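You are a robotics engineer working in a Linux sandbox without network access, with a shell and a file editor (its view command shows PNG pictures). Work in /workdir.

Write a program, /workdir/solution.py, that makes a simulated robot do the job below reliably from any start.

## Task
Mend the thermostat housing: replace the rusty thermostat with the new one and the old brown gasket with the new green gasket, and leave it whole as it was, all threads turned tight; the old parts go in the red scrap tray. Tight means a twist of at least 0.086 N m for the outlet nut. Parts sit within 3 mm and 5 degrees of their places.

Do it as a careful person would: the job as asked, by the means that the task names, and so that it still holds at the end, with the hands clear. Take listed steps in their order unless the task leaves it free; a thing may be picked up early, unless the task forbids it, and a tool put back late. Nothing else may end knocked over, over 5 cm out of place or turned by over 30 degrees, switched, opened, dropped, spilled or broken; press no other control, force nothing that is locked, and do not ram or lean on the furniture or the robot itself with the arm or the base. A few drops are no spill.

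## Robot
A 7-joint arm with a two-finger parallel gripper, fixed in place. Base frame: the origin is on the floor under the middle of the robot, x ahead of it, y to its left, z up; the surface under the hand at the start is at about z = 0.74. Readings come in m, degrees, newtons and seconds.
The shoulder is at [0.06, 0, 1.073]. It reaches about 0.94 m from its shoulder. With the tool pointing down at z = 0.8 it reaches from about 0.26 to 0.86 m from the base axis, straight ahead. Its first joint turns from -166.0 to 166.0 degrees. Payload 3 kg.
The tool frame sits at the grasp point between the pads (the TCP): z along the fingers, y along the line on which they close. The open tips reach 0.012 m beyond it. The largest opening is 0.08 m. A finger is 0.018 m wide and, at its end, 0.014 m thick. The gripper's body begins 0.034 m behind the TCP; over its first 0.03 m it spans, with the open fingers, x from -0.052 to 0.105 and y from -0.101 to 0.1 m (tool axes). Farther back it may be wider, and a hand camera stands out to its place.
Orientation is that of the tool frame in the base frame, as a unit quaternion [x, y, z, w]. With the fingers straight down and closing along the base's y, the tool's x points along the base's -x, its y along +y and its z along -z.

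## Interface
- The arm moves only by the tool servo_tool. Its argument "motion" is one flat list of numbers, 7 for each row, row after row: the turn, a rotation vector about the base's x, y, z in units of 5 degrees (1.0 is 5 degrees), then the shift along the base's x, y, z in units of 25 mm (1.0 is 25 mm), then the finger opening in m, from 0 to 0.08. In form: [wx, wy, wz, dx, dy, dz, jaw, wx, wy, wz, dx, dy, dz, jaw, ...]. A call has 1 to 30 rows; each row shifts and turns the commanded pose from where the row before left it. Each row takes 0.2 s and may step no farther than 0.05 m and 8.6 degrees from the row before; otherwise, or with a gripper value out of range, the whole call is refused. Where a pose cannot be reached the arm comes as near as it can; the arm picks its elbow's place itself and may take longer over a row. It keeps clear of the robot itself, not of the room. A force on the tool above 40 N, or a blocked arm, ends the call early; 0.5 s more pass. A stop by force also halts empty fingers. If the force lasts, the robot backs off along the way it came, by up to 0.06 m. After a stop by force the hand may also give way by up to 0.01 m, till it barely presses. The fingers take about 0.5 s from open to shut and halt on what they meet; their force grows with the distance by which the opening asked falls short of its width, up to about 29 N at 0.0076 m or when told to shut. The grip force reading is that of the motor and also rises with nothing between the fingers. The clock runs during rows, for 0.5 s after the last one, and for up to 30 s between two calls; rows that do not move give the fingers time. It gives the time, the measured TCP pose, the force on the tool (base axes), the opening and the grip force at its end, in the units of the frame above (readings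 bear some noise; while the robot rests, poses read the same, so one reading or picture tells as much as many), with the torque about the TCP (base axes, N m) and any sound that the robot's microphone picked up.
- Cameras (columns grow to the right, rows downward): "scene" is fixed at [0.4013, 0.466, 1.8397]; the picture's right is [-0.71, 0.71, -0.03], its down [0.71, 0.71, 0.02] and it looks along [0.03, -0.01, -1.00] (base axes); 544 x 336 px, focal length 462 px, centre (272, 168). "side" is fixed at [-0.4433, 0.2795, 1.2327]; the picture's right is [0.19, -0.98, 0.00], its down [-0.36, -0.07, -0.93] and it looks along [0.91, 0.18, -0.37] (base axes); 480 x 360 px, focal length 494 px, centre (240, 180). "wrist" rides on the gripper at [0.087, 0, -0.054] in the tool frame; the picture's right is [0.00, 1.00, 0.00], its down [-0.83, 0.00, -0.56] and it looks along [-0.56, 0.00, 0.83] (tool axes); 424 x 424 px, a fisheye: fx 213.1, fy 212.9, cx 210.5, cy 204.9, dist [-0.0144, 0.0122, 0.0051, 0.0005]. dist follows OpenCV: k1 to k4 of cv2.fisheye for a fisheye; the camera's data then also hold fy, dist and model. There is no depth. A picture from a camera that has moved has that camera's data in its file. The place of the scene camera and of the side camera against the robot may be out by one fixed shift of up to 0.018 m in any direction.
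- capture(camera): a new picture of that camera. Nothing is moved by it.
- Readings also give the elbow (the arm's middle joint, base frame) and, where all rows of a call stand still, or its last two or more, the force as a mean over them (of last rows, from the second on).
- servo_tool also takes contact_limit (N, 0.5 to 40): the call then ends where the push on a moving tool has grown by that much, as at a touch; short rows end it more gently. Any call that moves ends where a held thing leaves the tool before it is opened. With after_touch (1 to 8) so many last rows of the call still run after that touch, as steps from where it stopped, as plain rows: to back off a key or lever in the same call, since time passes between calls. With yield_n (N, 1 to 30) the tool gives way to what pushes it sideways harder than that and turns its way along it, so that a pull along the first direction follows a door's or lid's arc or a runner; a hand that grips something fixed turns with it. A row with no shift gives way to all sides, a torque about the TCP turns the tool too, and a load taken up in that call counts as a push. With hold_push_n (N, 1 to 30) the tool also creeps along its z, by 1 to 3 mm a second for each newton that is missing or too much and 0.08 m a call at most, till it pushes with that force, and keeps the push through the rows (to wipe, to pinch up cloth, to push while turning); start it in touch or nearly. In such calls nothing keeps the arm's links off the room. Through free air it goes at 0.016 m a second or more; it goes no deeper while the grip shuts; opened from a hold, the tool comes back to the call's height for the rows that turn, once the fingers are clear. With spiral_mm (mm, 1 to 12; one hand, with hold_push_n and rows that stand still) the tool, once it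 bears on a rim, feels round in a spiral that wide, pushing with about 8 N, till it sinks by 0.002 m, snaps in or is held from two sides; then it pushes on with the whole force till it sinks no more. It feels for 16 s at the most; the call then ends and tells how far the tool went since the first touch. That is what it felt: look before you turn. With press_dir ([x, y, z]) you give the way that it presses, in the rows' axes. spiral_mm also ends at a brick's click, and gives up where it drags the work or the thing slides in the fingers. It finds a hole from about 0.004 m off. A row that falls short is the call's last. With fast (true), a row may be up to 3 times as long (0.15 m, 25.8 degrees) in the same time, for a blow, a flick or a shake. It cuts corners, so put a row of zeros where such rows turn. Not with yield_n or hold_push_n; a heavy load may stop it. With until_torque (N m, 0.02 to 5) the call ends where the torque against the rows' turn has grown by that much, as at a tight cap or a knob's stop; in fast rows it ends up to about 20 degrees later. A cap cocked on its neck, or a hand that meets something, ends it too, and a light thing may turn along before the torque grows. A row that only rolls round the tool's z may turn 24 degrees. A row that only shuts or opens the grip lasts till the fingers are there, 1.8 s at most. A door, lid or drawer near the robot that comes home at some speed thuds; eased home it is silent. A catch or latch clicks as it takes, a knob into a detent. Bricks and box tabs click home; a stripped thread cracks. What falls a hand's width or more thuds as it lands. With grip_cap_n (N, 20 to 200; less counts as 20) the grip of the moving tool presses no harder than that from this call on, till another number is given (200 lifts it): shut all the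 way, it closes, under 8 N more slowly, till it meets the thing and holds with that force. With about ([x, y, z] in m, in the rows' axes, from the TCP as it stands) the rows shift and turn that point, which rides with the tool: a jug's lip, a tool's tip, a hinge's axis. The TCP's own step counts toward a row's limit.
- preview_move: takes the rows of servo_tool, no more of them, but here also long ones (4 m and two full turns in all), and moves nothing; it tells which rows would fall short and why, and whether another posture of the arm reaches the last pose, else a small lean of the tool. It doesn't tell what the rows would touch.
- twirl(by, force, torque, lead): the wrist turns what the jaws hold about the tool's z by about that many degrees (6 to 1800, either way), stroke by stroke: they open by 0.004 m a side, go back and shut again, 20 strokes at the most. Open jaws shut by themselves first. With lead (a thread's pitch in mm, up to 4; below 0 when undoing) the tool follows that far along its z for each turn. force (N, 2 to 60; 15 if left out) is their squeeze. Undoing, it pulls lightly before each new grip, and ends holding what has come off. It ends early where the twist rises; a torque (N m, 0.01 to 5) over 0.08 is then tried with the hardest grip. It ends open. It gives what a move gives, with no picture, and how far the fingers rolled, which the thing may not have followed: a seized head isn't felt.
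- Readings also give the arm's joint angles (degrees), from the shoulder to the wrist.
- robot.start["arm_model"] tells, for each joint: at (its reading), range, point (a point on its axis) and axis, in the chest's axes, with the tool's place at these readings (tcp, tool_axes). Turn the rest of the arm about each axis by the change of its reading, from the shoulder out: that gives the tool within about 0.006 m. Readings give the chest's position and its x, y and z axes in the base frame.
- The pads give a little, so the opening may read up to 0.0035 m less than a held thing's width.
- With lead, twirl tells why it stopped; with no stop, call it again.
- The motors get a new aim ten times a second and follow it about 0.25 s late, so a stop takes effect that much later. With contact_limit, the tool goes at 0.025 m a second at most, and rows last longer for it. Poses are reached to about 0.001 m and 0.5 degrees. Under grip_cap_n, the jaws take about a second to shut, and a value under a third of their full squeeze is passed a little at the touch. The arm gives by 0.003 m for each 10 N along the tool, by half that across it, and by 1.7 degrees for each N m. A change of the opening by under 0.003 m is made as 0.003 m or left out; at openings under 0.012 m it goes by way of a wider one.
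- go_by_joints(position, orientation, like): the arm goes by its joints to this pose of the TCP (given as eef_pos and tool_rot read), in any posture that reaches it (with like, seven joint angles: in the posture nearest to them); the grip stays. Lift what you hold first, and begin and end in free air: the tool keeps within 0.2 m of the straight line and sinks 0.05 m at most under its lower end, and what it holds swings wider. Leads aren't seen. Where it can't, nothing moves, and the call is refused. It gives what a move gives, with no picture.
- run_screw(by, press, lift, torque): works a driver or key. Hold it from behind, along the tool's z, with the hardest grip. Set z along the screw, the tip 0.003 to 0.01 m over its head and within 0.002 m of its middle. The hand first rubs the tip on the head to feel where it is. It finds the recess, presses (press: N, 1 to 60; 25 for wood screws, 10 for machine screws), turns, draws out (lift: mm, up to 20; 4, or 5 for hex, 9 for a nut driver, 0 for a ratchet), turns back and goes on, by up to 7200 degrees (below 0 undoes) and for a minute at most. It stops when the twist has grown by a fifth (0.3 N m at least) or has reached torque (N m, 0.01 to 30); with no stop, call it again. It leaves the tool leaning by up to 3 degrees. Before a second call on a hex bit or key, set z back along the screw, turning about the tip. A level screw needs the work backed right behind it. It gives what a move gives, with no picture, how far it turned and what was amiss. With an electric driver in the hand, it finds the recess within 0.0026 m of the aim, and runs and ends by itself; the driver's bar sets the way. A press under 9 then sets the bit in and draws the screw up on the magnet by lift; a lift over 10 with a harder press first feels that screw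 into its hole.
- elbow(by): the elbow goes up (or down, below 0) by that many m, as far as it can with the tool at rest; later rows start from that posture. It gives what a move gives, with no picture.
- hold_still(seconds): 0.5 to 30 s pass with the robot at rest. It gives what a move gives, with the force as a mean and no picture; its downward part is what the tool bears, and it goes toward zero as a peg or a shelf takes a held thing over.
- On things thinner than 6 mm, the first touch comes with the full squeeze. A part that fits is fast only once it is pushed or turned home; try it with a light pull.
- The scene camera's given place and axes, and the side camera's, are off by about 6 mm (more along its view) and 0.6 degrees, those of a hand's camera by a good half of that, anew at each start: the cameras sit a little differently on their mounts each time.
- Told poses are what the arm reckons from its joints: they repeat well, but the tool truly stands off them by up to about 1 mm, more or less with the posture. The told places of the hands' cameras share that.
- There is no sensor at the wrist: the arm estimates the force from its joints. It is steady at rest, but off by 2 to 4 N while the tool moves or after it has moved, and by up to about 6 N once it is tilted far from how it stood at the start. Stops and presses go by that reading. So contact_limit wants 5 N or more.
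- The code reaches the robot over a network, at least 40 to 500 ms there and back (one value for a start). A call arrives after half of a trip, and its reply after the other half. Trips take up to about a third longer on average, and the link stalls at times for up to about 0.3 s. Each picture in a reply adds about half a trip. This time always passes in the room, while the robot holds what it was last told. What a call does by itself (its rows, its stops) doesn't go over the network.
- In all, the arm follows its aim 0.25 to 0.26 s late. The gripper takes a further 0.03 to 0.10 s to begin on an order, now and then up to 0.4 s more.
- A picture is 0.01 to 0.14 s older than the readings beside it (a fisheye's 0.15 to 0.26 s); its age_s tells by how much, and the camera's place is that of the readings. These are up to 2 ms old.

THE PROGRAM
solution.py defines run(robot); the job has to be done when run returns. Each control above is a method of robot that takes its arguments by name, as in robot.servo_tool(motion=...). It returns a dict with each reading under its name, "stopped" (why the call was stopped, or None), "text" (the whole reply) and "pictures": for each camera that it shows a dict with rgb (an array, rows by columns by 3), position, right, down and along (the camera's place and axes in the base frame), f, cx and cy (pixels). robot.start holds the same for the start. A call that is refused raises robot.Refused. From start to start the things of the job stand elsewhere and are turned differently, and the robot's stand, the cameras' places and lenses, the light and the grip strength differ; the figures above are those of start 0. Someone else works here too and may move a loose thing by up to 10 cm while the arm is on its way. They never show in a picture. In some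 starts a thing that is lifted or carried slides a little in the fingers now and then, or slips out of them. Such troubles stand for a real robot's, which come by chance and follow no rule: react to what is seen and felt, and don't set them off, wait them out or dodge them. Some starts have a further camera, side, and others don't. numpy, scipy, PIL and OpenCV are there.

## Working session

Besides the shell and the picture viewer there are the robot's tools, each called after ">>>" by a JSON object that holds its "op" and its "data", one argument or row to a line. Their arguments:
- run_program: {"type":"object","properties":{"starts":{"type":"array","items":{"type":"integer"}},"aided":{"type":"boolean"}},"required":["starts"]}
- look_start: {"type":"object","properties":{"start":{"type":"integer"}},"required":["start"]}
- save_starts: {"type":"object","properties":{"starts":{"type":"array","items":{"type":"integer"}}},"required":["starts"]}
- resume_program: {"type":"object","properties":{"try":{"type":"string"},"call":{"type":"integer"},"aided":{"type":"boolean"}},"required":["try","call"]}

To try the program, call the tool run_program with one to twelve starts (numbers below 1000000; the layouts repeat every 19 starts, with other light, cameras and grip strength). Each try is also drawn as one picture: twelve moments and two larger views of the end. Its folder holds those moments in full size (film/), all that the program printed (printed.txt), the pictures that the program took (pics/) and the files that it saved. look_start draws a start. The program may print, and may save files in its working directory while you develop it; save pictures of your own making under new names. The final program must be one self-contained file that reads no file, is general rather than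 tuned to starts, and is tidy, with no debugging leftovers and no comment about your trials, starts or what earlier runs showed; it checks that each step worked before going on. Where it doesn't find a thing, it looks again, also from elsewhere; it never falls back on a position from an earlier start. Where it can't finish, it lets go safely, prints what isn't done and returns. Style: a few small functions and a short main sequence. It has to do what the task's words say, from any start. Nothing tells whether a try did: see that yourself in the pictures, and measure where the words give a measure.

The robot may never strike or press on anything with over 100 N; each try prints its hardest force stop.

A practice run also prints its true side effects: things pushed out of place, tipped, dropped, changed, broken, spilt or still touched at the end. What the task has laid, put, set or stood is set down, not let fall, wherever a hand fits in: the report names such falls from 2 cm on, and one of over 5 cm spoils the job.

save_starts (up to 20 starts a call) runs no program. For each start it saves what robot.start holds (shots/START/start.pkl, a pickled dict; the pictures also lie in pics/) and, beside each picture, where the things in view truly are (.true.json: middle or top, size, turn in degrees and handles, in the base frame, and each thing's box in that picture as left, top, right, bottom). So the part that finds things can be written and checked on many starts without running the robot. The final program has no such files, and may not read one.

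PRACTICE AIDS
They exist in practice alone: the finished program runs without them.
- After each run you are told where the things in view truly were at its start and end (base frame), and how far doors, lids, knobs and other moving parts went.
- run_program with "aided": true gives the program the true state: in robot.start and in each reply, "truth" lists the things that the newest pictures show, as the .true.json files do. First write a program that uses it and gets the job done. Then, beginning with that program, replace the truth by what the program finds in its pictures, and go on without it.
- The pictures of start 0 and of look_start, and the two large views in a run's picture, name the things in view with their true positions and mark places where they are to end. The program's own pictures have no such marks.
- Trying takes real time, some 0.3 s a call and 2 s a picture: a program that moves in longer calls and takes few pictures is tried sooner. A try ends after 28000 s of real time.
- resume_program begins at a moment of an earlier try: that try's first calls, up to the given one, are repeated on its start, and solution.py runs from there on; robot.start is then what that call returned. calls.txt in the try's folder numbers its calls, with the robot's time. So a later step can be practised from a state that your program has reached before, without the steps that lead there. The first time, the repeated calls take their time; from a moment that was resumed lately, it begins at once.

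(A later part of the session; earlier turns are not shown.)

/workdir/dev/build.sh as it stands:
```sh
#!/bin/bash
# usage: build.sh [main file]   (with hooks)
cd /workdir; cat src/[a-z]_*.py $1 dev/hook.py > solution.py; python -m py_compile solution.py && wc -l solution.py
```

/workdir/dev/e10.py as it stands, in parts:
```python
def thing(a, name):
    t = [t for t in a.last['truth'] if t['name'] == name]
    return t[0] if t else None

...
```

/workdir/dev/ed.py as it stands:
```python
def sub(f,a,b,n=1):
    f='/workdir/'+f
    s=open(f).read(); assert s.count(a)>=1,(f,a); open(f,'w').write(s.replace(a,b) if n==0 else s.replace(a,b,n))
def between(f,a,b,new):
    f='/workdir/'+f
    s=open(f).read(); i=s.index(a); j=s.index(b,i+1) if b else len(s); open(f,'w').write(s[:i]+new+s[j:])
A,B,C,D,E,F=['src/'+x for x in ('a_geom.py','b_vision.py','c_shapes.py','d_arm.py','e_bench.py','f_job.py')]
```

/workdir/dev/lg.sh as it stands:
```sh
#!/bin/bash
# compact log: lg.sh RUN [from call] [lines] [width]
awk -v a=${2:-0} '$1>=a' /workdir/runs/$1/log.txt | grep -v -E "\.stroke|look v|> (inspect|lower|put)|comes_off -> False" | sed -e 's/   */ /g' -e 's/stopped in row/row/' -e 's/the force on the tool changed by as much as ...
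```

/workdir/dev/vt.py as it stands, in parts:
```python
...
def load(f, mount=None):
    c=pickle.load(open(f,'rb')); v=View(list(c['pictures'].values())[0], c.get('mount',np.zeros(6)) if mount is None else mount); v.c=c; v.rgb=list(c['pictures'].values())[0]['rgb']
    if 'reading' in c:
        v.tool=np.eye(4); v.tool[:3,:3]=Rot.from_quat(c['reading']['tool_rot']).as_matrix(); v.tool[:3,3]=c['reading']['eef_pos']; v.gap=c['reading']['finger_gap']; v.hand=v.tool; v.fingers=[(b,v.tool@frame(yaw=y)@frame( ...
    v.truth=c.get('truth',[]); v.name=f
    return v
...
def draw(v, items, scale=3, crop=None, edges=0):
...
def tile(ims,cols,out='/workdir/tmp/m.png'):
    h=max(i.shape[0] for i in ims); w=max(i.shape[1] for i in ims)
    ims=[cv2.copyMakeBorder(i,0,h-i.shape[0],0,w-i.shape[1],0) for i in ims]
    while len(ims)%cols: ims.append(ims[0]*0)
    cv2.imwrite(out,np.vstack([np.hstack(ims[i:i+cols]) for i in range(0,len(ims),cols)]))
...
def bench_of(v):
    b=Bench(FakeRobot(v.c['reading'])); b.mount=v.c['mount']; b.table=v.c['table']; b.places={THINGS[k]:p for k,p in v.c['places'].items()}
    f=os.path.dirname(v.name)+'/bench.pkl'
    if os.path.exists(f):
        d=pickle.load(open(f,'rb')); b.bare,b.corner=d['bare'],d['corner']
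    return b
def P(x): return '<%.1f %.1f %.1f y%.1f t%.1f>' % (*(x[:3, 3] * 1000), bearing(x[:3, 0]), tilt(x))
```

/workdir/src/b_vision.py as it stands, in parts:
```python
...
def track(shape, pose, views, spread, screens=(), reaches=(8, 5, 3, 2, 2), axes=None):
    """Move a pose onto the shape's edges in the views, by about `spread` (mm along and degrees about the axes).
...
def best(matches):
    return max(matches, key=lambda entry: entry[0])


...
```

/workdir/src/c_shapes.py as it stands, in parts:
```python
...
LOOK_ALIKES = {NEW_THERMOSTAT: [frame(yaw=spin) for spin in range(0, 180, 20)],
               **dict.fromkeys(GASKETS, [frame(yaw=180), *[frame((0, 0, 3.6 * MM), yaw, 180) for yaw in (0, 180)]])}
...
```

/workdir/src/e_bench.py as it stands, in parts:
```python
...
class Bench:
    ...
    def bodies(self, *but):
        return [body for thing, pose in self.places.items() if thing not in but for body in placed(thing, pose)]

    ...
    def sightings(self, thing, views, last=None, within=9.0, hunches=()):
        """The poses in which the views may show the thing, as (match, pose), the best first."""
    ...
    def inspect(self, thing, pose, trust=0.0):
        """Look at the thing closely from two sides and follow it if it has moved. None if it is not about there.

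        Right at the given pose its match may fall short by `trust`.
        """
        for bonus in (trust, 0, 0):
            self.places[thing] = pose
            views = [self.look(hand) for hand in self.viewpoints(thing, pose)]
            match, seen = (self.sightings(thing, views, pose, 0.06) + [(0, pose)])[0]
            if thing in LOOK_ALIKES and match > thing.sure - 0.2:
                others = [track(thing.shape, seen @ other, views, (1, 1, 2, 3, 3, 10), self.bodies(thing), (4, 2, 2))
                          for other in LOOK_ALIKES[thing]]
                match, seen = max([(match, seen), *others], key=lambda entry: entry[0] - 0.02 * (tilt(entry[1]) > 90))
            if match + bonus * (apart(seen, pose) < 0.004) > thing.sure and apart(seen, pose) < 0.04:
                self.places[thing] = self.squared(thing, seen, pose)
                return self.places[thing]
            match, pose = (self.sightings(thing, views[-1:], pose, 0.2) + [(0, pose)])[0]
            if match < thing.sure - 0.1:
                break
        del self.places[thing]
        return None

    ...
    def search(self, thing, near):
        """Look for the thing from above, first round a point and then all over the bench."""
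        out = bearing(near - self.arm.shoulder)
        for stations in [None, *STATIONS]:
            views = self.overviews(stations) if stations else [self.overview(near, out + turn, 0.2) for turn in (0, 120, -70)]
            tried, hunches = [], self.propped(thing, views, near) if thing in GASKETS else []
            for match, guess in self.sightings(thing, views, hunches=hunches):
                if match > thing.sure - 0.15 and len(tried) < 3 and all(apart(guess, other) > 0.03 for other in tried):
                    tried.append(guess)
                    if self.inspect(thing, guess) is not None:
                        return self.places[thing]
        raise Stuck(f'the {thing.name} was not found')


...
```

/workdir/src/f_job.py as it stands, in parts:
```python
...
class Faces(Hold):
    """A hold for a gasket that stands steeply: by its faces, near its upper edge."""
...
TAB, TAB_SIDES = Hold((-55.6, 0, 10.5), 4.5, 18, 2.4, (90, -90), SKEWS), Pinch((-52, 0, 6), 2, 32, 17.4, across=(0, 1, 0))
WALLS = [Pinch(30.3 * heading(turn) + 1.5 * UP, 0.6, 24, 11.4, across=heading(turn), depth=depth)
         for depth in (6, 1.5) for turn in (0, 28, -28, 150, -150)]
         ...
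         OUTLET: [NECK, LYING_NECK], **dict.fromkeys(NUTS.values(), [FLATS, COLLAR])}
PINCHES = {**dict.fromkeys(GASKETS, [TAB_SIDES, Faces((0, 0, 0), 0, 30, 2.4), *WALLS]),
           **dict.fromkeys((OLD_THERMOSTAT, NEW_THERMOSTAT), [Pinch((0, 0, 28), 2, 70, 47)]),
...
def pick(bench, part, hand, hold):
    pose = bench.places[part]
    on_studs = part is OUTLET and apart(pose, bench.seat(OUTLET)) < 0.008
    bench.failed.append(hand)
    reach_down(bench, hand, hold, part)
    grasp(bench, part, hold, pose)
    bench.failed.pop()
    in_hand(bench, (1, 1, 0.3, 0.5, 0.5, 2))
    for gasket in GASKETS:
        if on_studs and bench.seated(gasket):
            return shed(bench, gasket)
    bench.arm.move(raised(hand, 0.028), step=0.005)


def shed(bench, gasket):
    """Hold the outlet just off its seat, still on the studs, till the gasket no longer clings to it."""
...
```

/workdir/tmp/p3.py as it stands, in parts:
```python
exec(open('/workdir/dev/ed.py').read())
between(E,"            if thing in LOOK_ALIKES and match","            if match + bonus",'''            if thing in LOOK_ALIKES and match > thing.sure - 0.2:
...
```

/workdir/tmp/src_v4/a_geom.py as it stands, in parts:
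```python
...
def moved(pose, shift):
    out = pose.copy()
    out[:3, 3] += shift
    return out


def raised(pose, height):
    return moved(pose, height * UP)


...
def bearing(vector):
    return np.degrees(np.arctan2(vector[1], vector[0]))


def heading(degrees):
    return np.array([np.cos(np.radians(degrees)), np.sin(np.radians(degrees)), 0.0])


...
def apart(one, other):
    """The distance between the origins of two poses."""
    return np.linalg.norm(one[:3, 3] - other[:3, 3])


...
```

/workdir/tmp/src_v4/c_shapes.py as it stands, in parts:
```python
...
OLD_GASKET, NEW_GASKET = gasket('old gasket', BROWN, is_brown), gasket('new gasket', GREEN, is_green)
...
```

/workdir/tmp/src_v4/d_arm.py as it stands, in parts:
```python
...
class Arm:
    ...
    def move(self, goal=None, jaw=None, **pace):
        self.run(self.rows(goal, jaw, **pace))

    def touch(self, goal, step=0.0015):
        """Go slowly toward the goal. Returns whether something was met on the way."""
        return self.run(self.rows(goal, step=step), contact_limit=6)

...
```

```bash
cd /workdir; dev/lg.sh 025_start29 0 40 210; echo; dev/lg.sh 026_start26 0 200 150 | grep -v -E "sightings|= inspect" | head -60
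```

```text
 0 0.0 > scrap old_gasket
 7 717.2 = sightings scrap_tray [v0 v1] <241.3 722.1 740.3 y45.0 t0.0> 0.06 -> [[0.9005 <240.9 721.8 740.3 y44.9 t0.0>] [0.8705 <240.9 721.8 740.3 y44.9 t0.0>] [0.5253 <241.8 721.0 740.3 y44.9 t0.0>]] (0.3s)
 7 717.2 = inspect -> <240.9 721.8 740.3 y44.9 t0.0> (0.5s)
 7 717.2 > search old_gasket [0.446 0.5165 0.7403]
 16 737.5 = sightings old_gasket [v2 v3 v4] -> [[0.2702 <492.5 494.0 755.7 y-17.3 t170.9>] [0.2643 <542.6 343.2 737.1 y162.7 t1.1>] [0.2373 <552.2 369.1 765.8 y81.9 t169.2>] [0.2282 <471.9 472.3 742.4 y-71.2 t1
 25 772.4 = sightings old_gasket [v5 v6 v7] -> [[0.5295 <413.9 554.8 797.2 y48.8 t117.6>] [0.5287 <413.9 554.8 797.2 y48.8 t117.6>] [0.5282 <413.8 554.7 797.2 y49.1 t117.7>] [0.5206 <415.0 552.4 795.9 y48.9 t61
 31 802.8 = sightings old_gasket [v8 v9] <413.9 554.8 797.2 y48.8 t117.6> 0.06 -> [[0.4345 <417.9 556.8 795.9 y49.5 t118.9>] [0.2082 <445.1 515.1 808.0 y42.2 t3.5>] [0.2002 <465.8 500.9 835.5 y82.5 t166.6>] [0.
 31 802.8 = sightings old_gasket [v9] <413.9 554.8 797.2 y48.8 t117.6> 0.2 -> [[0.2669 <414.5 553.3 797.2 y47.2 t117.6>] [0.245 <446.3 515.0 809.6 y43.4 t0.4>] [0.2394 <386.7 545.7 774.5 y90.8 t0.1>] [0.2193 <3
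 41 829.2 = sightings old_gasket [v10 v11 v12] -> [[0.5647 <413.9 555.1 795.7 y49.2 t117.3>] [0.5633 <413.8 555.0 795.5 y49.1 t117.2>] [0.5597 <413.9 555.0 795.6 y49.1 t117.2>] [0.5578 <413.9 555.0 795.6 y48.9 
 47 856.6 = sightings old_gasket [v13 v14] <413.9 555.1 795.7 y49.2 t117.3> 0.06 -> [[0.3969 <414.8 555.2 797.2 y49.3 t119.3>] [0.2194 <438.7 558.0 742.5 y-162.6 t0.3>] [0.2038 <404.1 547.2 836.8 y-163.4 t168.4
 47 856.6 = sightings old_gasket [v14] <413.9 555.1 795.7 y49.2 t117.3> 0.2 -> [[0.3257 <413.6 553.7 795.7 y47.5 t117.5>] [0.2263 <449.0 486.5 767.0 y18.8 t170.6>] [0.2202 <334.9 587.5 766.9 y-1.7 t170.6>] [0.2
 53 869.0 = sightings old_gasket [v15 v16] <448.0 478.7 741.6 y-160.3 t1.3> 0.06 -> [[0.2905 <445.1 519.2 806.2 y45.8 t1.9>] [0.04306 <447.4 480.6 739.1 y-161.6 t4.1>]] (0.2s)
 53 869.0 = sightings old_gasket [v16] <448.0 478.7 741.6 y-160.3 t1.3> 0.2 -> [[0.4232 <345.5 607.0 766.9 y-16.7 t169.9>] [0.3455 <402.0 533.3 836.8 y-64.2 t169.8>] [0.3273 <430.7 497.4 850.6 y-114.6 t171.6>] 
 59 882.6 = sightings old_gasket [v17 v18] <345.5 607.0 766.9 y-16.7 t169.9> 0.06 -> [[0.06449 <346.3 608.0 766.5 y-17.1 t173.9>] [0.03993 <337.5 597.9 776.5 y-4.9 t167.8>] [0.0157 <311.7 601.2 750.8 y164.8 t1.
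 59 882.6 = sightings old_gasket [v18] <345.5 607.0 766.9 y-16.7 t169.9> 0.2 -> [[0.212 <427.0 558.9 810.5 y-30.7 t0.4>] [0.2029 <384.3 433.4 766.9 y89.0 t170.5>] [0.1708 <394.6 506.1 740.2 y-30.0 t0.1>] [0.119
 68 902.3 = sightings old_gasket [v19 v20 v21] -> [[0.29 <427.4 524.0 809.3 y-113.8 t2.5>] [0.2847 <532.4 350.6 770.2 y-160.0 t177.1>] [0.2842 <464.9 531.9 838.4 y-25.9 t159.6>] [0.2794 <533.5 355.7 766.3 y-179
 68 902.3 ! search Stuck the old gasket was not found
 68 902.3 ! scrap Stuck the old gasket was not found
 68 902.3 > withdraw 
 70 921.9 end

 0 0.0 > scrap old_gasket
 14 695.8 = plan_pick old_gasket -> None (2.6s)
 14 695.8 = plan_pick old_gasket -> None (2.4s)
 14 695.8 = plan_pick old_gasket -> [1.363 <636.1 107.2 756.6 y-146.4 t150.0> 0.9414] (11.6s)
 14 695.8 > pick old_gasket <636.1 107.2 756.6 y-146.4 t150.0> 
 18 721.8 stop: row 13: touch ask [0.6361, 0.1065, 0.7604] F [0.8, 1.5, 0.8] gap 0.0245
 20 723.9 ! pick Mishap the fingers missed the old gasket
 20 723.9 ! scrap Mishap the fingers missed the old gasket
 20 723.9 > recover 
 22 727.4 > scrap old_gasket
 36 749.0 = plan_pick old_gasket -> None (2.4s)
 36 749.0 = plan_pick old_gasket -> None (2.4s)
 36 749.0 = plan_pick old_gasket -> [1.858 <643.6 103.3 755.8 y-160.8 t150.0> 1.294] (17.8s)
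 36 749.0 > pick old_gasket <643.6 103.3 755.8 y-160.8 t150.0> 
 40 781.6 stop: row 14: touch ask [0.6435, 0.1029, 0.7604] F [0.7, 1.8, 0.7] gap 0.0235
 42 783.7 ! pick Mishap the fingers missed the old gasket
 42 783.7 ! scrap Mishap the fingers missed the old gasket
 42 783.7 > recover 
 44 787.2 > scrap old_gasket
 58 809.5 = plan_pick old_gasket -> None (2.6s)
 58 809.5 = plan_pick old_gasket -> None (2.6s)
 58 809.5 = plan_pick old_gasket -> [2.125 <654.9 45.4 760.1 y-158.8 t142.0> 1.609] (19.9s)
 58 809.5 > pick old_gasket <654.9 45.4 760.1 y-158.8 t142.0> 
 71 853.2 ! pick Mishap the fingers missed the old gasket
 71 853.2 ! scrap Mishap the fingers missed the old gasket
 71 853.2 > recover 
 73 856.4 > scrap old_gasket
 87 878.7 = plan_pick old_gasket -> None (2.7s)
 87 878.7 = plan_pick old_gasket -> None (2.5s)
 87 878.7 = plan_pick old_gasket -> [2.118 <651.7 47.7 762.4 y-148.1 t157.0> 1.727] (19.1s)
 87 878.7 > pick old_gasket <651.7 47.7 762.4 y-148.1 t157.0> 
 94 915.7 stop: row 12: touch ask [0.652, 0.0485, 0.7661] F [0.2, 1.3, 0.5] gap 0.0241
 96 917.8 ! pick Mishap the fingers missed the old gasket
 96 917.8 ! scrap Mishap the fingers missed the old gasket
 96 917.8 > recover 
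 98 921.3 > scrap old_gasket
 112 943.6 = plan_pick old_gasket -> None (2.5s)
 112 943.6 = plan_pick old_gasket -> None (2.4s)
 112 943.6 = plan_pick old_gasket -> [2.317 <644.7 102.6 755.7 y-162.3 t150.0> 1.794] (19.0s)
 112 943.6 > pick old_gasket <644.7 102.6 755.7 y-162.3 t150.0> 
 119 980.3 stop: row 14: touch ask [0.6446, 0.1021, 0.7567] F [0.6, 2.0, -0.4] gap 0.0245
 121 982.8 ! pick Mishap the fingers missed the old gasket
 121 982.8 ! scrap Mishap the fingers missed the old gasket
 121 982.8 > recover 
 123 986.5 > scrap old_gasket
 137 1008.8 = plan_pick old_gasket -> None (2.7s)
 137 1008.8 = plan_pick old_gasket -> None (2.5s)
 137 1008.8 = plan_pick old_gasket -> [0.7632 <653.5 107.7 755.1 y-166.6 t165.0> 0.5354] (1.9s)
 137 1008.8 > pick old_gasket <653.5 107.7 755.1 y-166.6 t165.0> 
 151 1034.0 in_hand match 0.05 wide 0.29 shift [0. 0. 0.] turn [0. 0. 0.]
 156 1048.6 in_hand match 0.11 wide 0.80 shift [-9. -0.4 -3.2] turn [ 3.1 0.2 -12.1]
 159 1053.5 in_hand match 0.76 shift [0.1 0.1 0.4] turn [ 0.1 0.2 -0.1]
 165 1060.8 stop: row 6: touch aske [0.5517, -0.4623, 0.7549] F [-1.0, 0.1, 1.4] gap 0.0112
 165 1060.8 = lower -> -0.0002167 (3.4s)
 167 1063.1 > scrap old_gasket
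 183 1097.6 = plan_pick old_gasket -> [0.2981 <479.8 -414.8 759.5 y51.3 t142.0> 0.09881] (1.0s)
 183 1097.6 > pick old_gasket <479.8 -414.8 759.5 y51.3 t142.0> 
 194 1116.0 in_hand match 0.84 shift [-0.4 -0.1 -0.1] turn [-0.1 -0.1 -0.4]
 199 1129.7 in_hand match 0.79 shift [-0.4 -0.2 0.4] turn [0.6 0.8 0.4]
 205 1138.8 stop: row 7: touch aske [0.56, 0.2934, 0.7639] F [-0.1, 2.0, -0.4] gap 0.002
```

```bash
cd /workdir; python - <<'E'
exec(open('dev/ed.py').read())
sub(E,'if self.inspect(thing, guess) is not None:','if self.inspect(thing, guess, np.clip(match - thing.sure, 0, 0.12)) is not None:')
E
dev/res.sh 024_start24:501:6:7 024_start29:353:4:5 024_start30:299:3:5 024_start27:577:7:8; python - <<'E'
exec(open('/workdir/dev/vt.py').read())
ims=[]
for ns in ((8,9),(13,14)):
    vs=[load(f'/workdir/runs/025_start29/v{n}.pkl') for n in ns]; b=bench_of(vs[0]); g=OLD_GASKET
    m,p=b.sightings(g,vs,b.places[g],0.06)[0]
    r=[(m,p)]+[track(g.shape,p@o,vs,(1,1,2,3,3,10),b.bodies(g),(4,2,2)) for o in LOOK_ALIKES[g]]; print([(round(m,2),P(p)) for m,p in r])
    for v in vs: ims.append(draw(v,[(g.shape,best(r)[1],b.bodies(g))],2,220,edges=2))
tile(ims,4)
E
```

```text
1715 solution.py
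[(np.float64(0.43), '<417.9 556.8 795.9 y49.5 t118.9>'), (np.float64(0.42), '<418.5 557.0 795.8 y-129.8 t119.0>'), (np.float64(0.44), '<419.8 554.0 794.3 y-129.2 t61.0>'), (np.float64(0.4), '<419.2 553.9 794.0 y49.9 t61.0>')]
[(np.float64(0.4), '<414.8 555.2 797.2 y49.3 t119.3>'), (np.float64(0.37), '<414.7 555.1 797.3 y-130.8 t118.9>'), (np.float64(0.33), '<416.7 552.3 795.4 y-130.8 t61.0>'), (np.float64(0.44), '<416.0 552.0 796.0 y49.4 t61.6>')]
```

View /workdir/tmp/m.png

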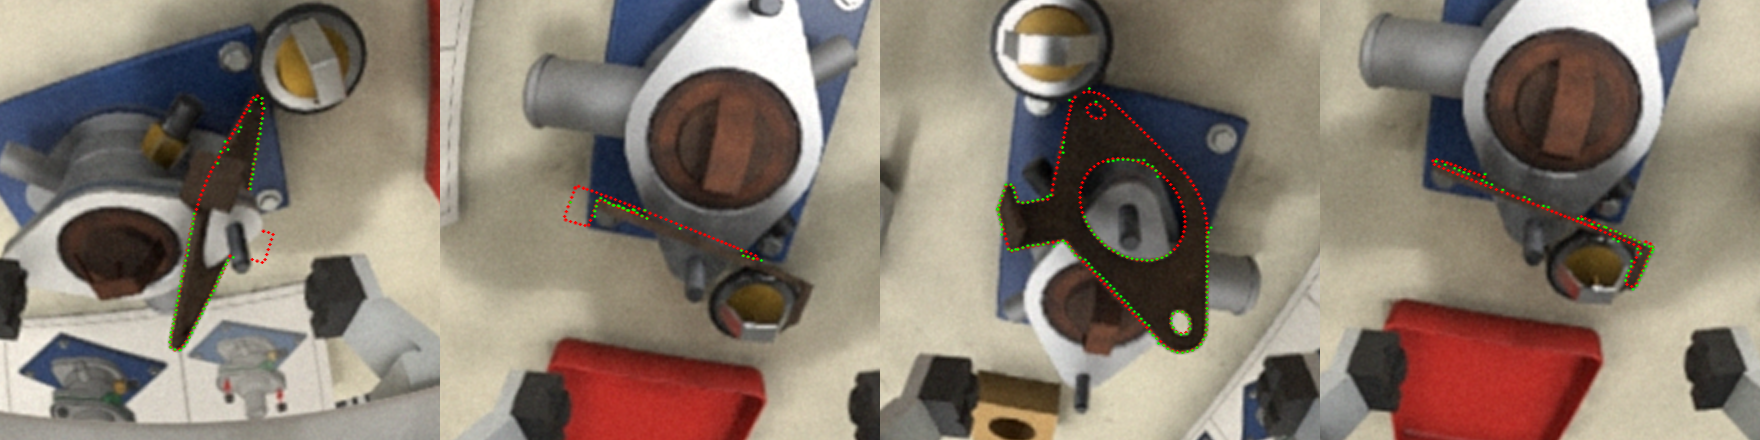

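```bash
cd /workdir; python - <<'E'
exec(open('dev/ed.py').read())
sub(E,'(apart(seen, pose) < 0.004) > thing.sure','(apart(seen, pose) < 0.006) > thing.sure')
sub(F,'''    bench.arm.move(raised(hand, 0.028), step=0.005)
''','''    bench.arm.move(raised(hand, 0.028), step=0.005)
    if hold is FACES:
        bench.arm.touch(moved(bench.arm.aim, 0.04 * heading(bearing((pose - bench.housing)[:3, 3]))), 0.004)
''')
sub(F,'''[TAB_SIDES, Faces((0, 0, 0), 0, 30, 2.4), *WALLS]''','''[TAB_SIDES, FACES, *WALLS]''')
sub(F,'''WALLS = [''','''FACES = Faces((0, 0, 0), 0, 30, 2.4)
WALLS = [''')
E
dev/res.sh 024_start24:501:6:7 024_start29:353:4:5 024_start30:299:3:5 024_start27:577:7:8
```

```text
1718 solution.py
```

>>> {"op": "resume_program", "data": {
  "try": "024_start29",
  "call": 353,
  "aided": true
}}

```text
start 29: the program ran to its end; ended at 1010 s after 138 calls; force stops 0; side effects: none; picture: runs/027_start29/film.png
truly, at the start (base frame, m): new thermostat middle [0.34, 0.558, 0.765], turned -129.0 degrees; new green gasket middle [0.657, 0.222, 0.749], turned 77.0 degrees; water outlet middle [0.445, 0.516, 0.85], turned -45.0 degrees; outlet nut middle [0.409, 0.553, 0.829], turned -45.0 degrees; outlet nut middle [0.482, 0.479, 0.829], turned -45.0 degrees; old brown gasket middle [0.438, 0.509, 0.819], turned -45.0 degrees; red scrap tray inside top [0.24, 0.721, 0.744], turned -45.0 degrees; thermostat rest middle [0.552, 0.354, 0.756], turned -45.0 degrees
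truly, at the end (base frame, m): new thermostat middle [0.34, 0.558, 0.766], turned -129.0 degrees; new green gasket middle [0.657, 0.222, 0.749], turned 77.0 degrees; water outlet middle [0.322, 0.389, 0.767], turned -57.0 degrees; outlet nut middle [0.205, 0.456, 0.746], turned 107.0 degrees; outlet nut middle [0.39, 0.318, 0.746], turned 0.0 degrees; rusty thermostat middle [0.445, 0.516, 0.805], turned -45.0 degrees; old brown gasket middle [0.209, 0.753, 0.746], turned -120.0 degrees; red scrap tray inside top [0.24, 0.721, 0.744], turned -45.0 degrees; red scrap tray middle [0.24, 0.721, 0.755], turned -45.0 degrees
The thermostat and the gasket are replaced, both nuts are tight and the old parts lie in the tray.
```

>>> {"op": "resume_program", "data": {
  "try": "024_start27",
  "call": 577,
  "aided": true
}}

```text
start 27: the program ran to its end; ended at 1102 s after 85 calls; force stops 0; side effects: none; picture: runs/028_start27/film.png
truly, at the start (base frame, m): new thermostat middle [0.645, -0.177, 0.765], turned -118.0 degrees; new green gasket middle [0.417, -0.301, 0.749], turned 104.0 degrees; water outlet middle [0.58, 0.0, 0.85], turned -90.0 degrees; outlet nut middle [0.58, 0.052, 0.829], turned -90.0 degrees; outlet nut middle [0.58, -0.052, 0.829], turned -90.0 degrees; old brown gasket middle [0.569, 0.0, 0.819], turned -90.0 degrees; red scrap tray inside top [0.58, 0.29, 0.744], turned -90.0 degrees; thermostat rest middle [0.54, -0.19, 0.756], turned -90.0 degrees
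truly, at the end (base frame, m): new thermostat middle [0.58, 0.0, 0.805], turned 90.0 degrees; new green gasket middle [0.569, -0.001, 0.819], turned -90.0 degrees; water outlet middle [0.474, 0.136, 0.783], turned -23.0 degrees; outlet nut middle [0.502, 0.171, 0.746], turned -54.0 degrees; outlet nut middle [0.594, -0.141, 0.746], turned -39.0 degrees; rusty thermostat middle [0.58, 0.223, 0.769], turned -120.0 degrees; old brown gasket middle [0.581, 0.334, 0.753], turned -30.0 degrees; red scrap tray inside top [0.58, 0.29, 0.744], turned -90.0 degrees; thermostat rest middle [0.541, -0.191, 0.756], turned -90.0 degrees; red scrap tray middle [0.58, 0.29, 0.755], turned -90.0 degrees; leaflet middle [0.905, 0.137, 0.873], turned -83.0 degrees
The thermostat and the gasket are replaced, both nuts are tight and the old parts lie in the tray.
```

```bash
cd /workdir; for r in 027_start29 028_start27; do dev/lg.sh $r 0 200 150 | grep -v -E "sightings|plan_pick.*None|> scrap|> fit" | head -30; done
```

```text
 7 717.1 = inspect -> <241.0 721.6 740.3 y44.9 t0.0> (0.5s)
 7 717.1 > search old_gasket [0.446 0.5165 0.7403]
 47 857.6 = inspect -> <416.0 551.8 796.6 y49.1 t62.4> (2.7s)
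 47 857.6 = search -> <416.0 551.8 796.6 y49.1 t62.4> (62.1s)
 47 857.6 = plan_pick old_gasket -> [0.7902 <453.8 548.9 843.2 y-133.2 t140.1> 0.1705] (1.4s)
 47 857.6 > pick old_gasket <453.8 548.9 843.2 y-133.2 t140.1> 
 61 880.2 in_hand match 0.24 wide 0.28 shift [0. 0. 0.] turn [0. 0. 0.]
 62 883.9 force: [0.4505, 0.5496, 0.8638] [-4.9, 1.0, -16.9]
 66 892.9 in_hand match 0.91 shift [-5.4 -0.1 0.4] turn [ 0.6 -5. 0.7]
 69 898.0 in_hand match 0.90 shift [0.1 0.1 0.6] turn [ 0. -0.1 0.2]
 75 906.0 = lower -> -0.0009294 (0.4s)
 84 920.9 = inspect -> <240.9 721.6 740.3 y45.0 t0.0> (0.6s)
 97 944.8 = inspect -> <43.5 498.4 749.5 y73.2 t171.2> (2.8s)
 97 944.8 = plan_pick old_gasket -> [0.7288 <28.8 449.8 757.3 y-106.8 t165.0> 0.6402] (0.3s)
 97 944.8 > pick old_gasket <28.8 449.8 757.3 y-106.8 t165.0> 
 107 958.1 in_hand match 0.19 wide 0.33 shift [0. 0. 0.] turn [0. 0. 0.]
 111 968.2 in_hand match 0.34 wide 0.34 shift [-0.4 -0.1 3.2] turn [0.1 4.8 0. ]
 114 972.9 in_hand match 0.37 wide 0.37 shift [-0. -0. -0.4] turn [0. 0.2 0. ]
 120 983.1 stop: row 7: touch aske [0.2467, 0.7327, 0.7623] F [0.2, 1.4, 0.7] gap 0.0176
 120 983.1 = lower -> 0.002247 (3.8s)
 129 994.5 = inspect -> <241.4 722.4 740.3 y45.0 t0.0> (0.6s)
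 136 1004.5 = inspect -> <199.5 759.9 753.8 y150.3 t171.2> (1.6s)
 136 1004.5 = scrap -> True (2.2s)
 136 1004.5 > withdraw 
 138 1009.5 end
 0 0.0 > search new_gasket [0.5805 -0.0004991 0.7401]
 15 1005.8 = inspect -> <523.9 -164.8 768.9 y-61.3 t30.0> (3.1s)
 15 1005.8 = search -> <523.9 -164.8 768.9 y-61.3 t30.0> (13.1s)
 15 1005.8 = plan_pick new_gasket -> [0.5363 <536.1 -187.2 791.3 y-151.3 t180.0> 0.2089] (0.6s)
 15 1005.8 > pick new_gasket <536.1 -187.2 791.3 y-151.3 t180.0> 
 25 1019.0 in_hand match 0.70 shift [ 0.4 -1.2 -0.4] turn [-1. 0. 0.1]
 29 1025.2 in_hand match 0.73 shift [-0.6 -0.1 -0. ] turn [0.5 0.3 0.2]
 35 1032.4 stop: row 7: touch aske [0.5618, -0.3917, 0.7895] F [-1.5, 1.3, 2.1] gap 0.0105
 35 1032.4 = lower -> 6.253e-05 (0.1s)
 44 1042.5 = inspect -> <572.5 -375.9 740.1 y-118.9 t0.0> (1.2s)
 44 1042.5 = plan_pick new_gasket -> [0.02402 <599.4 -327.3 756.6 y151.1 t180.0> 0.005539] (0.0s)
 44 1042.5 > pick new_gasket <599.4 -327.3 756.6 y151.1 t180.0> 
 58 1058.8 in_hand match 0.93 shift [-1.1 -0.3 -0. ] turn [-0.2 -0.2 -0.7]
 62 1066.9 in_hand match 0.77 shift [0.6 0.9 1. ] turn [1. 0.3 0.8]
 63 1069.4 stop: row 9: touch aske [0.525, -0.0018, 0.849] F [-0.6, 2.1, 0.9] gap 0.0024
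 65 1070.5 in_hand match 0.74 shift [0.2 0.3 0.1] turn [ 0.2 -0.2 0. ]
 65 1070.5 = lower -> 0.02073 (0.7s)
 69 1074.3 in_hand match 0.77 shift [ 0.3 0. -0. ] turn [-0.2 0.6 0.2]
 74 1081.9 stop: row 9: touch aske [0.5253, -0.0015, 0.8276] F [-1.4, 1.9, 4.7] gap 0.0024
 74 1081.9 = lower -> -0.0004015 (0.2s)
 83 1098.0 = inspect -> <580.3 -1.6 810.8 y0.1 t0.0> (2.6s)
 83 1098.0 = fit -> True (2.6s)
 83 1098.0 > withdraw 
 85 1102.2 end
```

>>> {"op": "resume_program", "data": {
  "try": "024_start24",
  "call": 501,
  "aided": true
}}

```text
start 24: the program ran to its end; ended at 1463 s after 266 calls; force stops 0; side effects: none; picture: runs/029_start24/film.png
truly, at the start (base frame, m): new thermostat middle [0.546, 0.48, 0.765], turned 52.0 degrees; new green gasket middle [0.726, 0.389, 0.749], turned 180.0 degrees; water outlet middle [0.41, 0.552, 0.85], turned -45.0 degrees; outlet nut middle [0.373, 0.588, 0.829], turned -45.0 degrees; outlet nut middle [0.447, 0.515, 0.829], turned -45.0 degrees; old brown gasket middle [0.403, 0.544, 0.819], turned -45.0 degrees; red scrap tray inside top [0.205, 0.757, 0.744], turned -45.0 degrees
truly, at the end (base frame, m): new thermostat middle [0.411, 0.552, 0.805], turned 135.0 degrees; new green gasket middle [0.726, 0.389, 0.749], turned 180.0 degrees; water outlet middle [0.254, 0.452, 0.777], turned 32.0 degrees; outlet nut middle [0.155, 0.523, 0.746], turned -31.0 degrees; outlet nut middle [0.378, 0.418, 0.746], turned 43.0 degrees; rusty thermostat middle [0.148, 0.763, 0.769], turned 169.0 degrees; old brown gasket middle [0.235, 0.73, 0.753], turned 10.0 degrees; red scrap tray inside top [0.205, 0.757, 0.744], turned -45.0 degrees; leaflet middle [0.56, 0.764, 0.873], turned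 -29.0 degrees; thermostat rest middle [0.515, 0.388, 0.756], turned -45.0 degrees; red scrap tray middle [0.205, 0.757, 0.755], turned -45.0 degrees
The thermostat and the gasket are replaced, both nuts are tight and the old parts lie in the tray.
```

>>> {"op": "resume_program", "data": {
  "try": "024_start30",
  "call": 299,
  "aided": true
}}

```text
start 30: the program ran to its end; ended at 1995 s after 596 calls; force stops 3, the hardest at 40 N; side effects: none; picture: runs/030_start30/film.png
truly, at the start (base frame, m): new thermostat middle [0.628, 0.39, 0.765], turned 45.0 degrees; new green gasket middle [0.719, 0.253, 0.749], turned 147.0 degrees; water outlet middle [0.445, 0.516, 0.85], turned -45.0 degrees; outlet nut middle [0.409, 0.553, 0.829], turned -45.0 degrees; outlet nut middle [0.482, 0.479, 0.829], turned -45.0 degrees; old brown gasket middle [0.438, 0.509, 0.819], turned -45.0 degrees; red scrap tray inside top [0.24, 0.721, 0.744], turned -45.0 degrees
truly, at the end (base frame, m): new thermostat middle [0.628, 0.39, 0.765], turned 45.0 degrees; new green gasket middle [0.719, 0.253, 0.749], turned 147.0 degrees; water outlet middle [0.359, 0.389, 0.767], turned -11.0 degrees; outlet nut middle [0.19, 0.489, 0.746], turned -30.0 degrees; outlet nut middle [0.467, 0.372, 0.748], turned 12.0 degrees; rusty thermostat middle [0.445, 0.516, 0.805], turned -45.0 degrees; old brown gasket middle [0.506, 0.19, 0.749], turned 60.0 degrees; red scrap tray inside top [0.24, 0.721, 0.744], turned -45.0 degrees; thermostat rest middle [0.552, 0.353, 0.756], turned -45.0 degrees
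Stopped: it failed again and again. Not done: take out the old gasket
```

```bash
cd /workdir; dev/lg.sh 030_start30 0 500 140 | grep -v -E "sightings|plan_pick.*None|> scrap|> fit|> recover|! (put|scrap)|y45.[0-9] t0.0> \(0" | head -90
```

```text
 0 0.0 > take_off_outlet 
 0 0.0 > search water_outlet [0.4453 0.516 0.7399]
 15 558.6 = inspect -> <362.1 423.9 776.9 y29.5 t106.3> (2.8s)
 15 558.6 = search -> <362.1 423.9 776.9 y29.5 t106.3> (13.3s)
 15 558.6 = take_off_outlet -> True (13.3s)
 22 572.1 = inspect -> <240.6 721.1 739.9 y44.9 t0.0> (0.7s)
 29 586.7 > search old_gasket [0.4453 0.516 0.8099]
 44 647.5 = inspect -> <393.8 515.5 784.6 y68.9 t61.8> (4.6s)
 44 647.5 = search -> <393.8 515.5 784.6 y68.9 t61.8> (30.5s)
 44 647.5 = plan_pick old_gasket -> [0.9804 <384.6 543.5 802.6 y178.8 t165.0> 0.6281] (3.7s)
 44 647.5 > pick old_gasket <384.6 543.5 802.6 y178.8 t165.0> 
 58 676.8 in_hand match 0.34 wide 0.38 shift [-2.9 -0.2 0.2] turn [-0.3 -0.3 -4. ]
 59 681.5 stop: row 6: the held thing left the tool; the commanded pose is [0.3837, 0.5436, 0.8305] F [-1.5, 0.4, 0.1] gap 0.0
 59 681.5 ! pick Mishap the part slipped out of the fingers
 62 685.4 > search old_gasket [0.3972 0.515 0.8129]
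 144 942.0 = inspect -> <394.6 514.5 785.6 y75.4 t63.8> (5.0s)
 144 942.0 = search -> <394.6 514.5 785.6 y75.4 t63.8> (122.6s)
 151 957.0 = inspect -> <240.4 720.8 739.9 y44.9 t0.0> (0.7s)
 158 969.8 = inspect -> <394.8 514.4 785.8 y75.0 t63.6> (3.0s)
 158 969.8 = plan_pick old_gasket -> [0.8503 <383.0 541.2 804.1 y-175.8 t165.0> 0.627] (3.2s)
 158 969.8 > pick old_gasket <383.0 541.2 804.1 y-175.8 t165.0> 
 170 995.6 in_hand match 0.41 wide 0.41 shift [-0.9 -0.4 0.2] turn [-0.2 -0. -0.2]
 171 999.9 stop: row 5: the held thing left the tool; the commanded pose is [0.3822, 0.5423, 0.8257] F [-1.3, 0.0, -1.1] gap 0.0
 171 999.9 ! pick Mishap the part slipped out of the fingers
 174 1003.8 > search old_gasket [0.3954 0.5147 0.8077]
 189 1054.5 = inspect -> <394.8 513.9 785.8 y74.6 t63.7> (3.1s)
 189 1054.5 = search -> <394.8 513.9 785.8 y74.6 t63.7> (27.0s)
 196 1067.3 = inspect -> <240.6 720.9 739.9 y44.9 t0.0> (0.6s)
 203 1080.2 = inspect -> <394.6 513.9 785.7 y74.6 t63.7> (3.1s)
 203 1080.2 = plan_pick old_gasket -> [0.8565 <383.0 540.8 804.0 y-176.3 t165.0> 0.6271] (3.6s)
 203 1080.2 > pick old_gasket <383.0 540.8 804.0 y-176.3 t165.0> 
 217 1108.0 in_hand match 0.38 wide 0.39 shift [-0.9 0.1 0.3] turn [-0.3 -0. -0.8]
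 218 1112.4 stop: row 5: the held thing left the tool; the commanded pose is [0.3833, 0.5406, 0.8267] F [-0.3, 0.7, 0.1] gap 0.0
 218 1112.4 ! pick Mishap the part slipped out of the fingers
 221 1116.1 > search old_gasket [0.3958 0.5133 0.8073]
 236 1166.4 = inspect -> <394.9 513.7 785.7 y74.8 t63.8> (3.1s)
 236 1166.4 = search -> <394.9 513.7 785.7 y74.8 t63.8> (26.7s)
 243 1179.2 = inspect -> <240.5 720.9 739.9 y44.9 t0.0> (0.6s)
 250 1192.1 = inspect -> <394.7 514.1 785.7 y74.9 t63.9> (2.6s)
 250 1192.1 = plan_pick old_gasket -> [0.8533 <383.0 541.0 804.0 y-176.2 t165.0> 0.6271] (3.5s)
 250 1192.1 > pick old_gasket <383.0 541.0 804.0 y-176.2 t165.0> 
 260 1216.5 in_hand match 0.42 wide 0.43 shift [-1. -0. 0.4] turn [-0.5 0.1 -0.7]
 261 1220.8 stop: row 5: the held thing left the tool; the commanded pose is [0.383, 0.5404, 0.8244] F [-0.4, 0.8, -0.1] gap 0.0
 261 1220.8 ! pick Mishap the part slipped out of the fingers
 264 1224.9 > search old_gasket [0.3957 0.513 0.8053]
 279 1276.0 = inspect -> <394.5 513.2 785.7 y73.5 t63.7> (2.5s)
 279 1276.0 = search -> <394.5 513.2 785.7 y73.5 t63.7> (27.0s)
 286 1288.3 = inspect -> <240.5 720.8 739.9 y44.9 t0.0> (0.7s)
 293 1301.3 = inspect -> <394.5 513.3 785.7 y73.6 t63.8> (2.6s)
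 293 1301.3 = plan_pick old_gasket -> [0.8781 <383.4 540.4 804.0 y-177.3 t165.0> 0.6273] (3.4s)
 293 1301.3 > pick old_gasket <383.4 540.4 804.0 y-177.3 t165.0> 
 307 1328.3 in_hand match 0.41 wide 0.42 shift [-0.8 0.3 0.1] turn [-0. 0.1 -0.3]
 308 1332.7 stop: row 5: the held thing left the tool; the commanded pose is [0.3842, 0.5407, 0.8255] F [-2.1, 1.6, 0.3] gap 0.0
 308 1332.7 ! pick Mishap the part slipped out of the fingers
 311 1336.6 > search old_gasket [0.3962 0.5128 0.8069]
 326 1387.3 = inspect -> <393.6 512.0 785.5 y70.7 t64.0> (1.9s)
 326 1387.3 = search -> <393.6 512.0 785.5 y70.7 t64.0> (26.0s)
 340 1412.0 = inspect -> <393.6 512.0 785.3 y70.7 t64.0> (1.6s)
 340 1412.0 = plan_pick old_gasket -> [0.9449 <383.9 539.7 803.7 y179.7 t165.0> 0.6279] (4.2s)
 340 1412.0 > pick old_gasket <383.9 539.7 803.7 y179.7 t165.0> 
 354 1438.7 in_hand match 0.46 wide 0.47 shift [-1.1 -0. -0.1] turn [ 0.2 0. -0.4]
 355 1442.9 stop: row 4: the force on the tool passed its limit at 40 N (the [0.379, 0.5409, 0.8103] F [-8.0, 0.3, 3.3] gap 0.0
 355 1442.9 ! pick Mishap the part slipped out of the fingers
 358 1447.5 > search old_gasket [0.3903 0.5129 0.7909]
 373 1499.1 = inspect -> <392.4 513.5 785.7 y68.7 t63.5> (1.8s)
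 373 1499.1 = search -> <392.4 513.5 785.7 y68.7 t63.5> (27.0s)
 387 1523.5 = inspect -> <392.4 513.3 785.7 y68.8 t63.6> (1.2s)
 387 1523.5 = plan_pick old_gasket -> [0.9339 <383.5 541.2 804.0 y178.0 t165.0> 0.6282] (3.6s)
 387 1523.5 > pick old_gasket <383.5 541.2 804.0 y178.0 t165.0> 
 401 1549.1 in_hand match 0.45 wide 0.46 shift [-2.4 -0.4 0.8] turn [-0.7 0.1 -3.7]
 402 1553.3 stop: row 3: the held thing left the tool; the commanded pose is [0.3818, 0.5412, 0.8147] F [-0.9, -0.3, 1.4] gap 0.0
 402 1553.3 ! pick Mishap the part slipped out of the fingers
 405 1557.4 > search old_gasket [0.3941 0.5126 0.7961]
 420 1607.2 = inspect -> <394.2 513.3 785.4 y73.6 t63.6> (3.1s)
 420 1607.2 = search -> <394.2 513.3 785.4 y73.6 t63.6> (26.1s)
 434 1632.9 = inspect -> <394.5 513.1 785.8 y73.6 t63.7> (2.6s)
 434 1632.9 = plan_pick old_gasket -> [0.8916 <383.3 540.2 804.1 y-177.3 t165.0> 0.6273] (3.9s)
 434 1632.9 > pick old_gasket <383.3 540.2 804.1 y-177.3 t165.0> 
 440 1654.6 stop: row 1: the force on the tool passed its limit at 40 N (the [0.3824, 0.5404, 0.8061] F [-3.6, -2.5, 3.5] gap 0.0128
 440 1654.6 ! pick Mishap row 1: the force on the tool passed its limit at 40 N (the readings are from after the stop); the commanded pose i
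 449 1667.8 = inspect -> <240.5 721.2 739.9 y44.9 t0.0> (0.6s)
 456 1680.7 = inspect -> <394.3 513.2 785.6 y73.4 t63.9> (2.7s)
 456 1680.7 = plan_pick old_gasket -> [1.059 <383.2 540.4 803.9 y2.5 t165.0> 0.6287] (4.4s)
 456 1680.7 > pick old_gasket <383.2 540.4 803.9 y2.5 t165.0> 
 470 1704.0 in_hand match 0.54 shift [ 0.5 1. -0.3] turn [-0.1 0.4 -1.2]
 471 1705.3 stop: row 4: the force on the tool passed its limit at 40 N (the [0.3789, 0.5396, 0.8081] F [-6.3, -0.6, 3.2] gap 0.0
 471 1705.3 ! pick Mishap the part slipped out of the fingers
 474 1710.2 > search old_gasket [0.3901 0.5111 0.7898]
 489 1765.2 = inspect -> <393.5 512.7 785.4 y71.0 t63.5> (3.2s)
 489 1765.2 = search -> <393.5 512.7 785.4 y71.0 t63.5> (29.8s)
```

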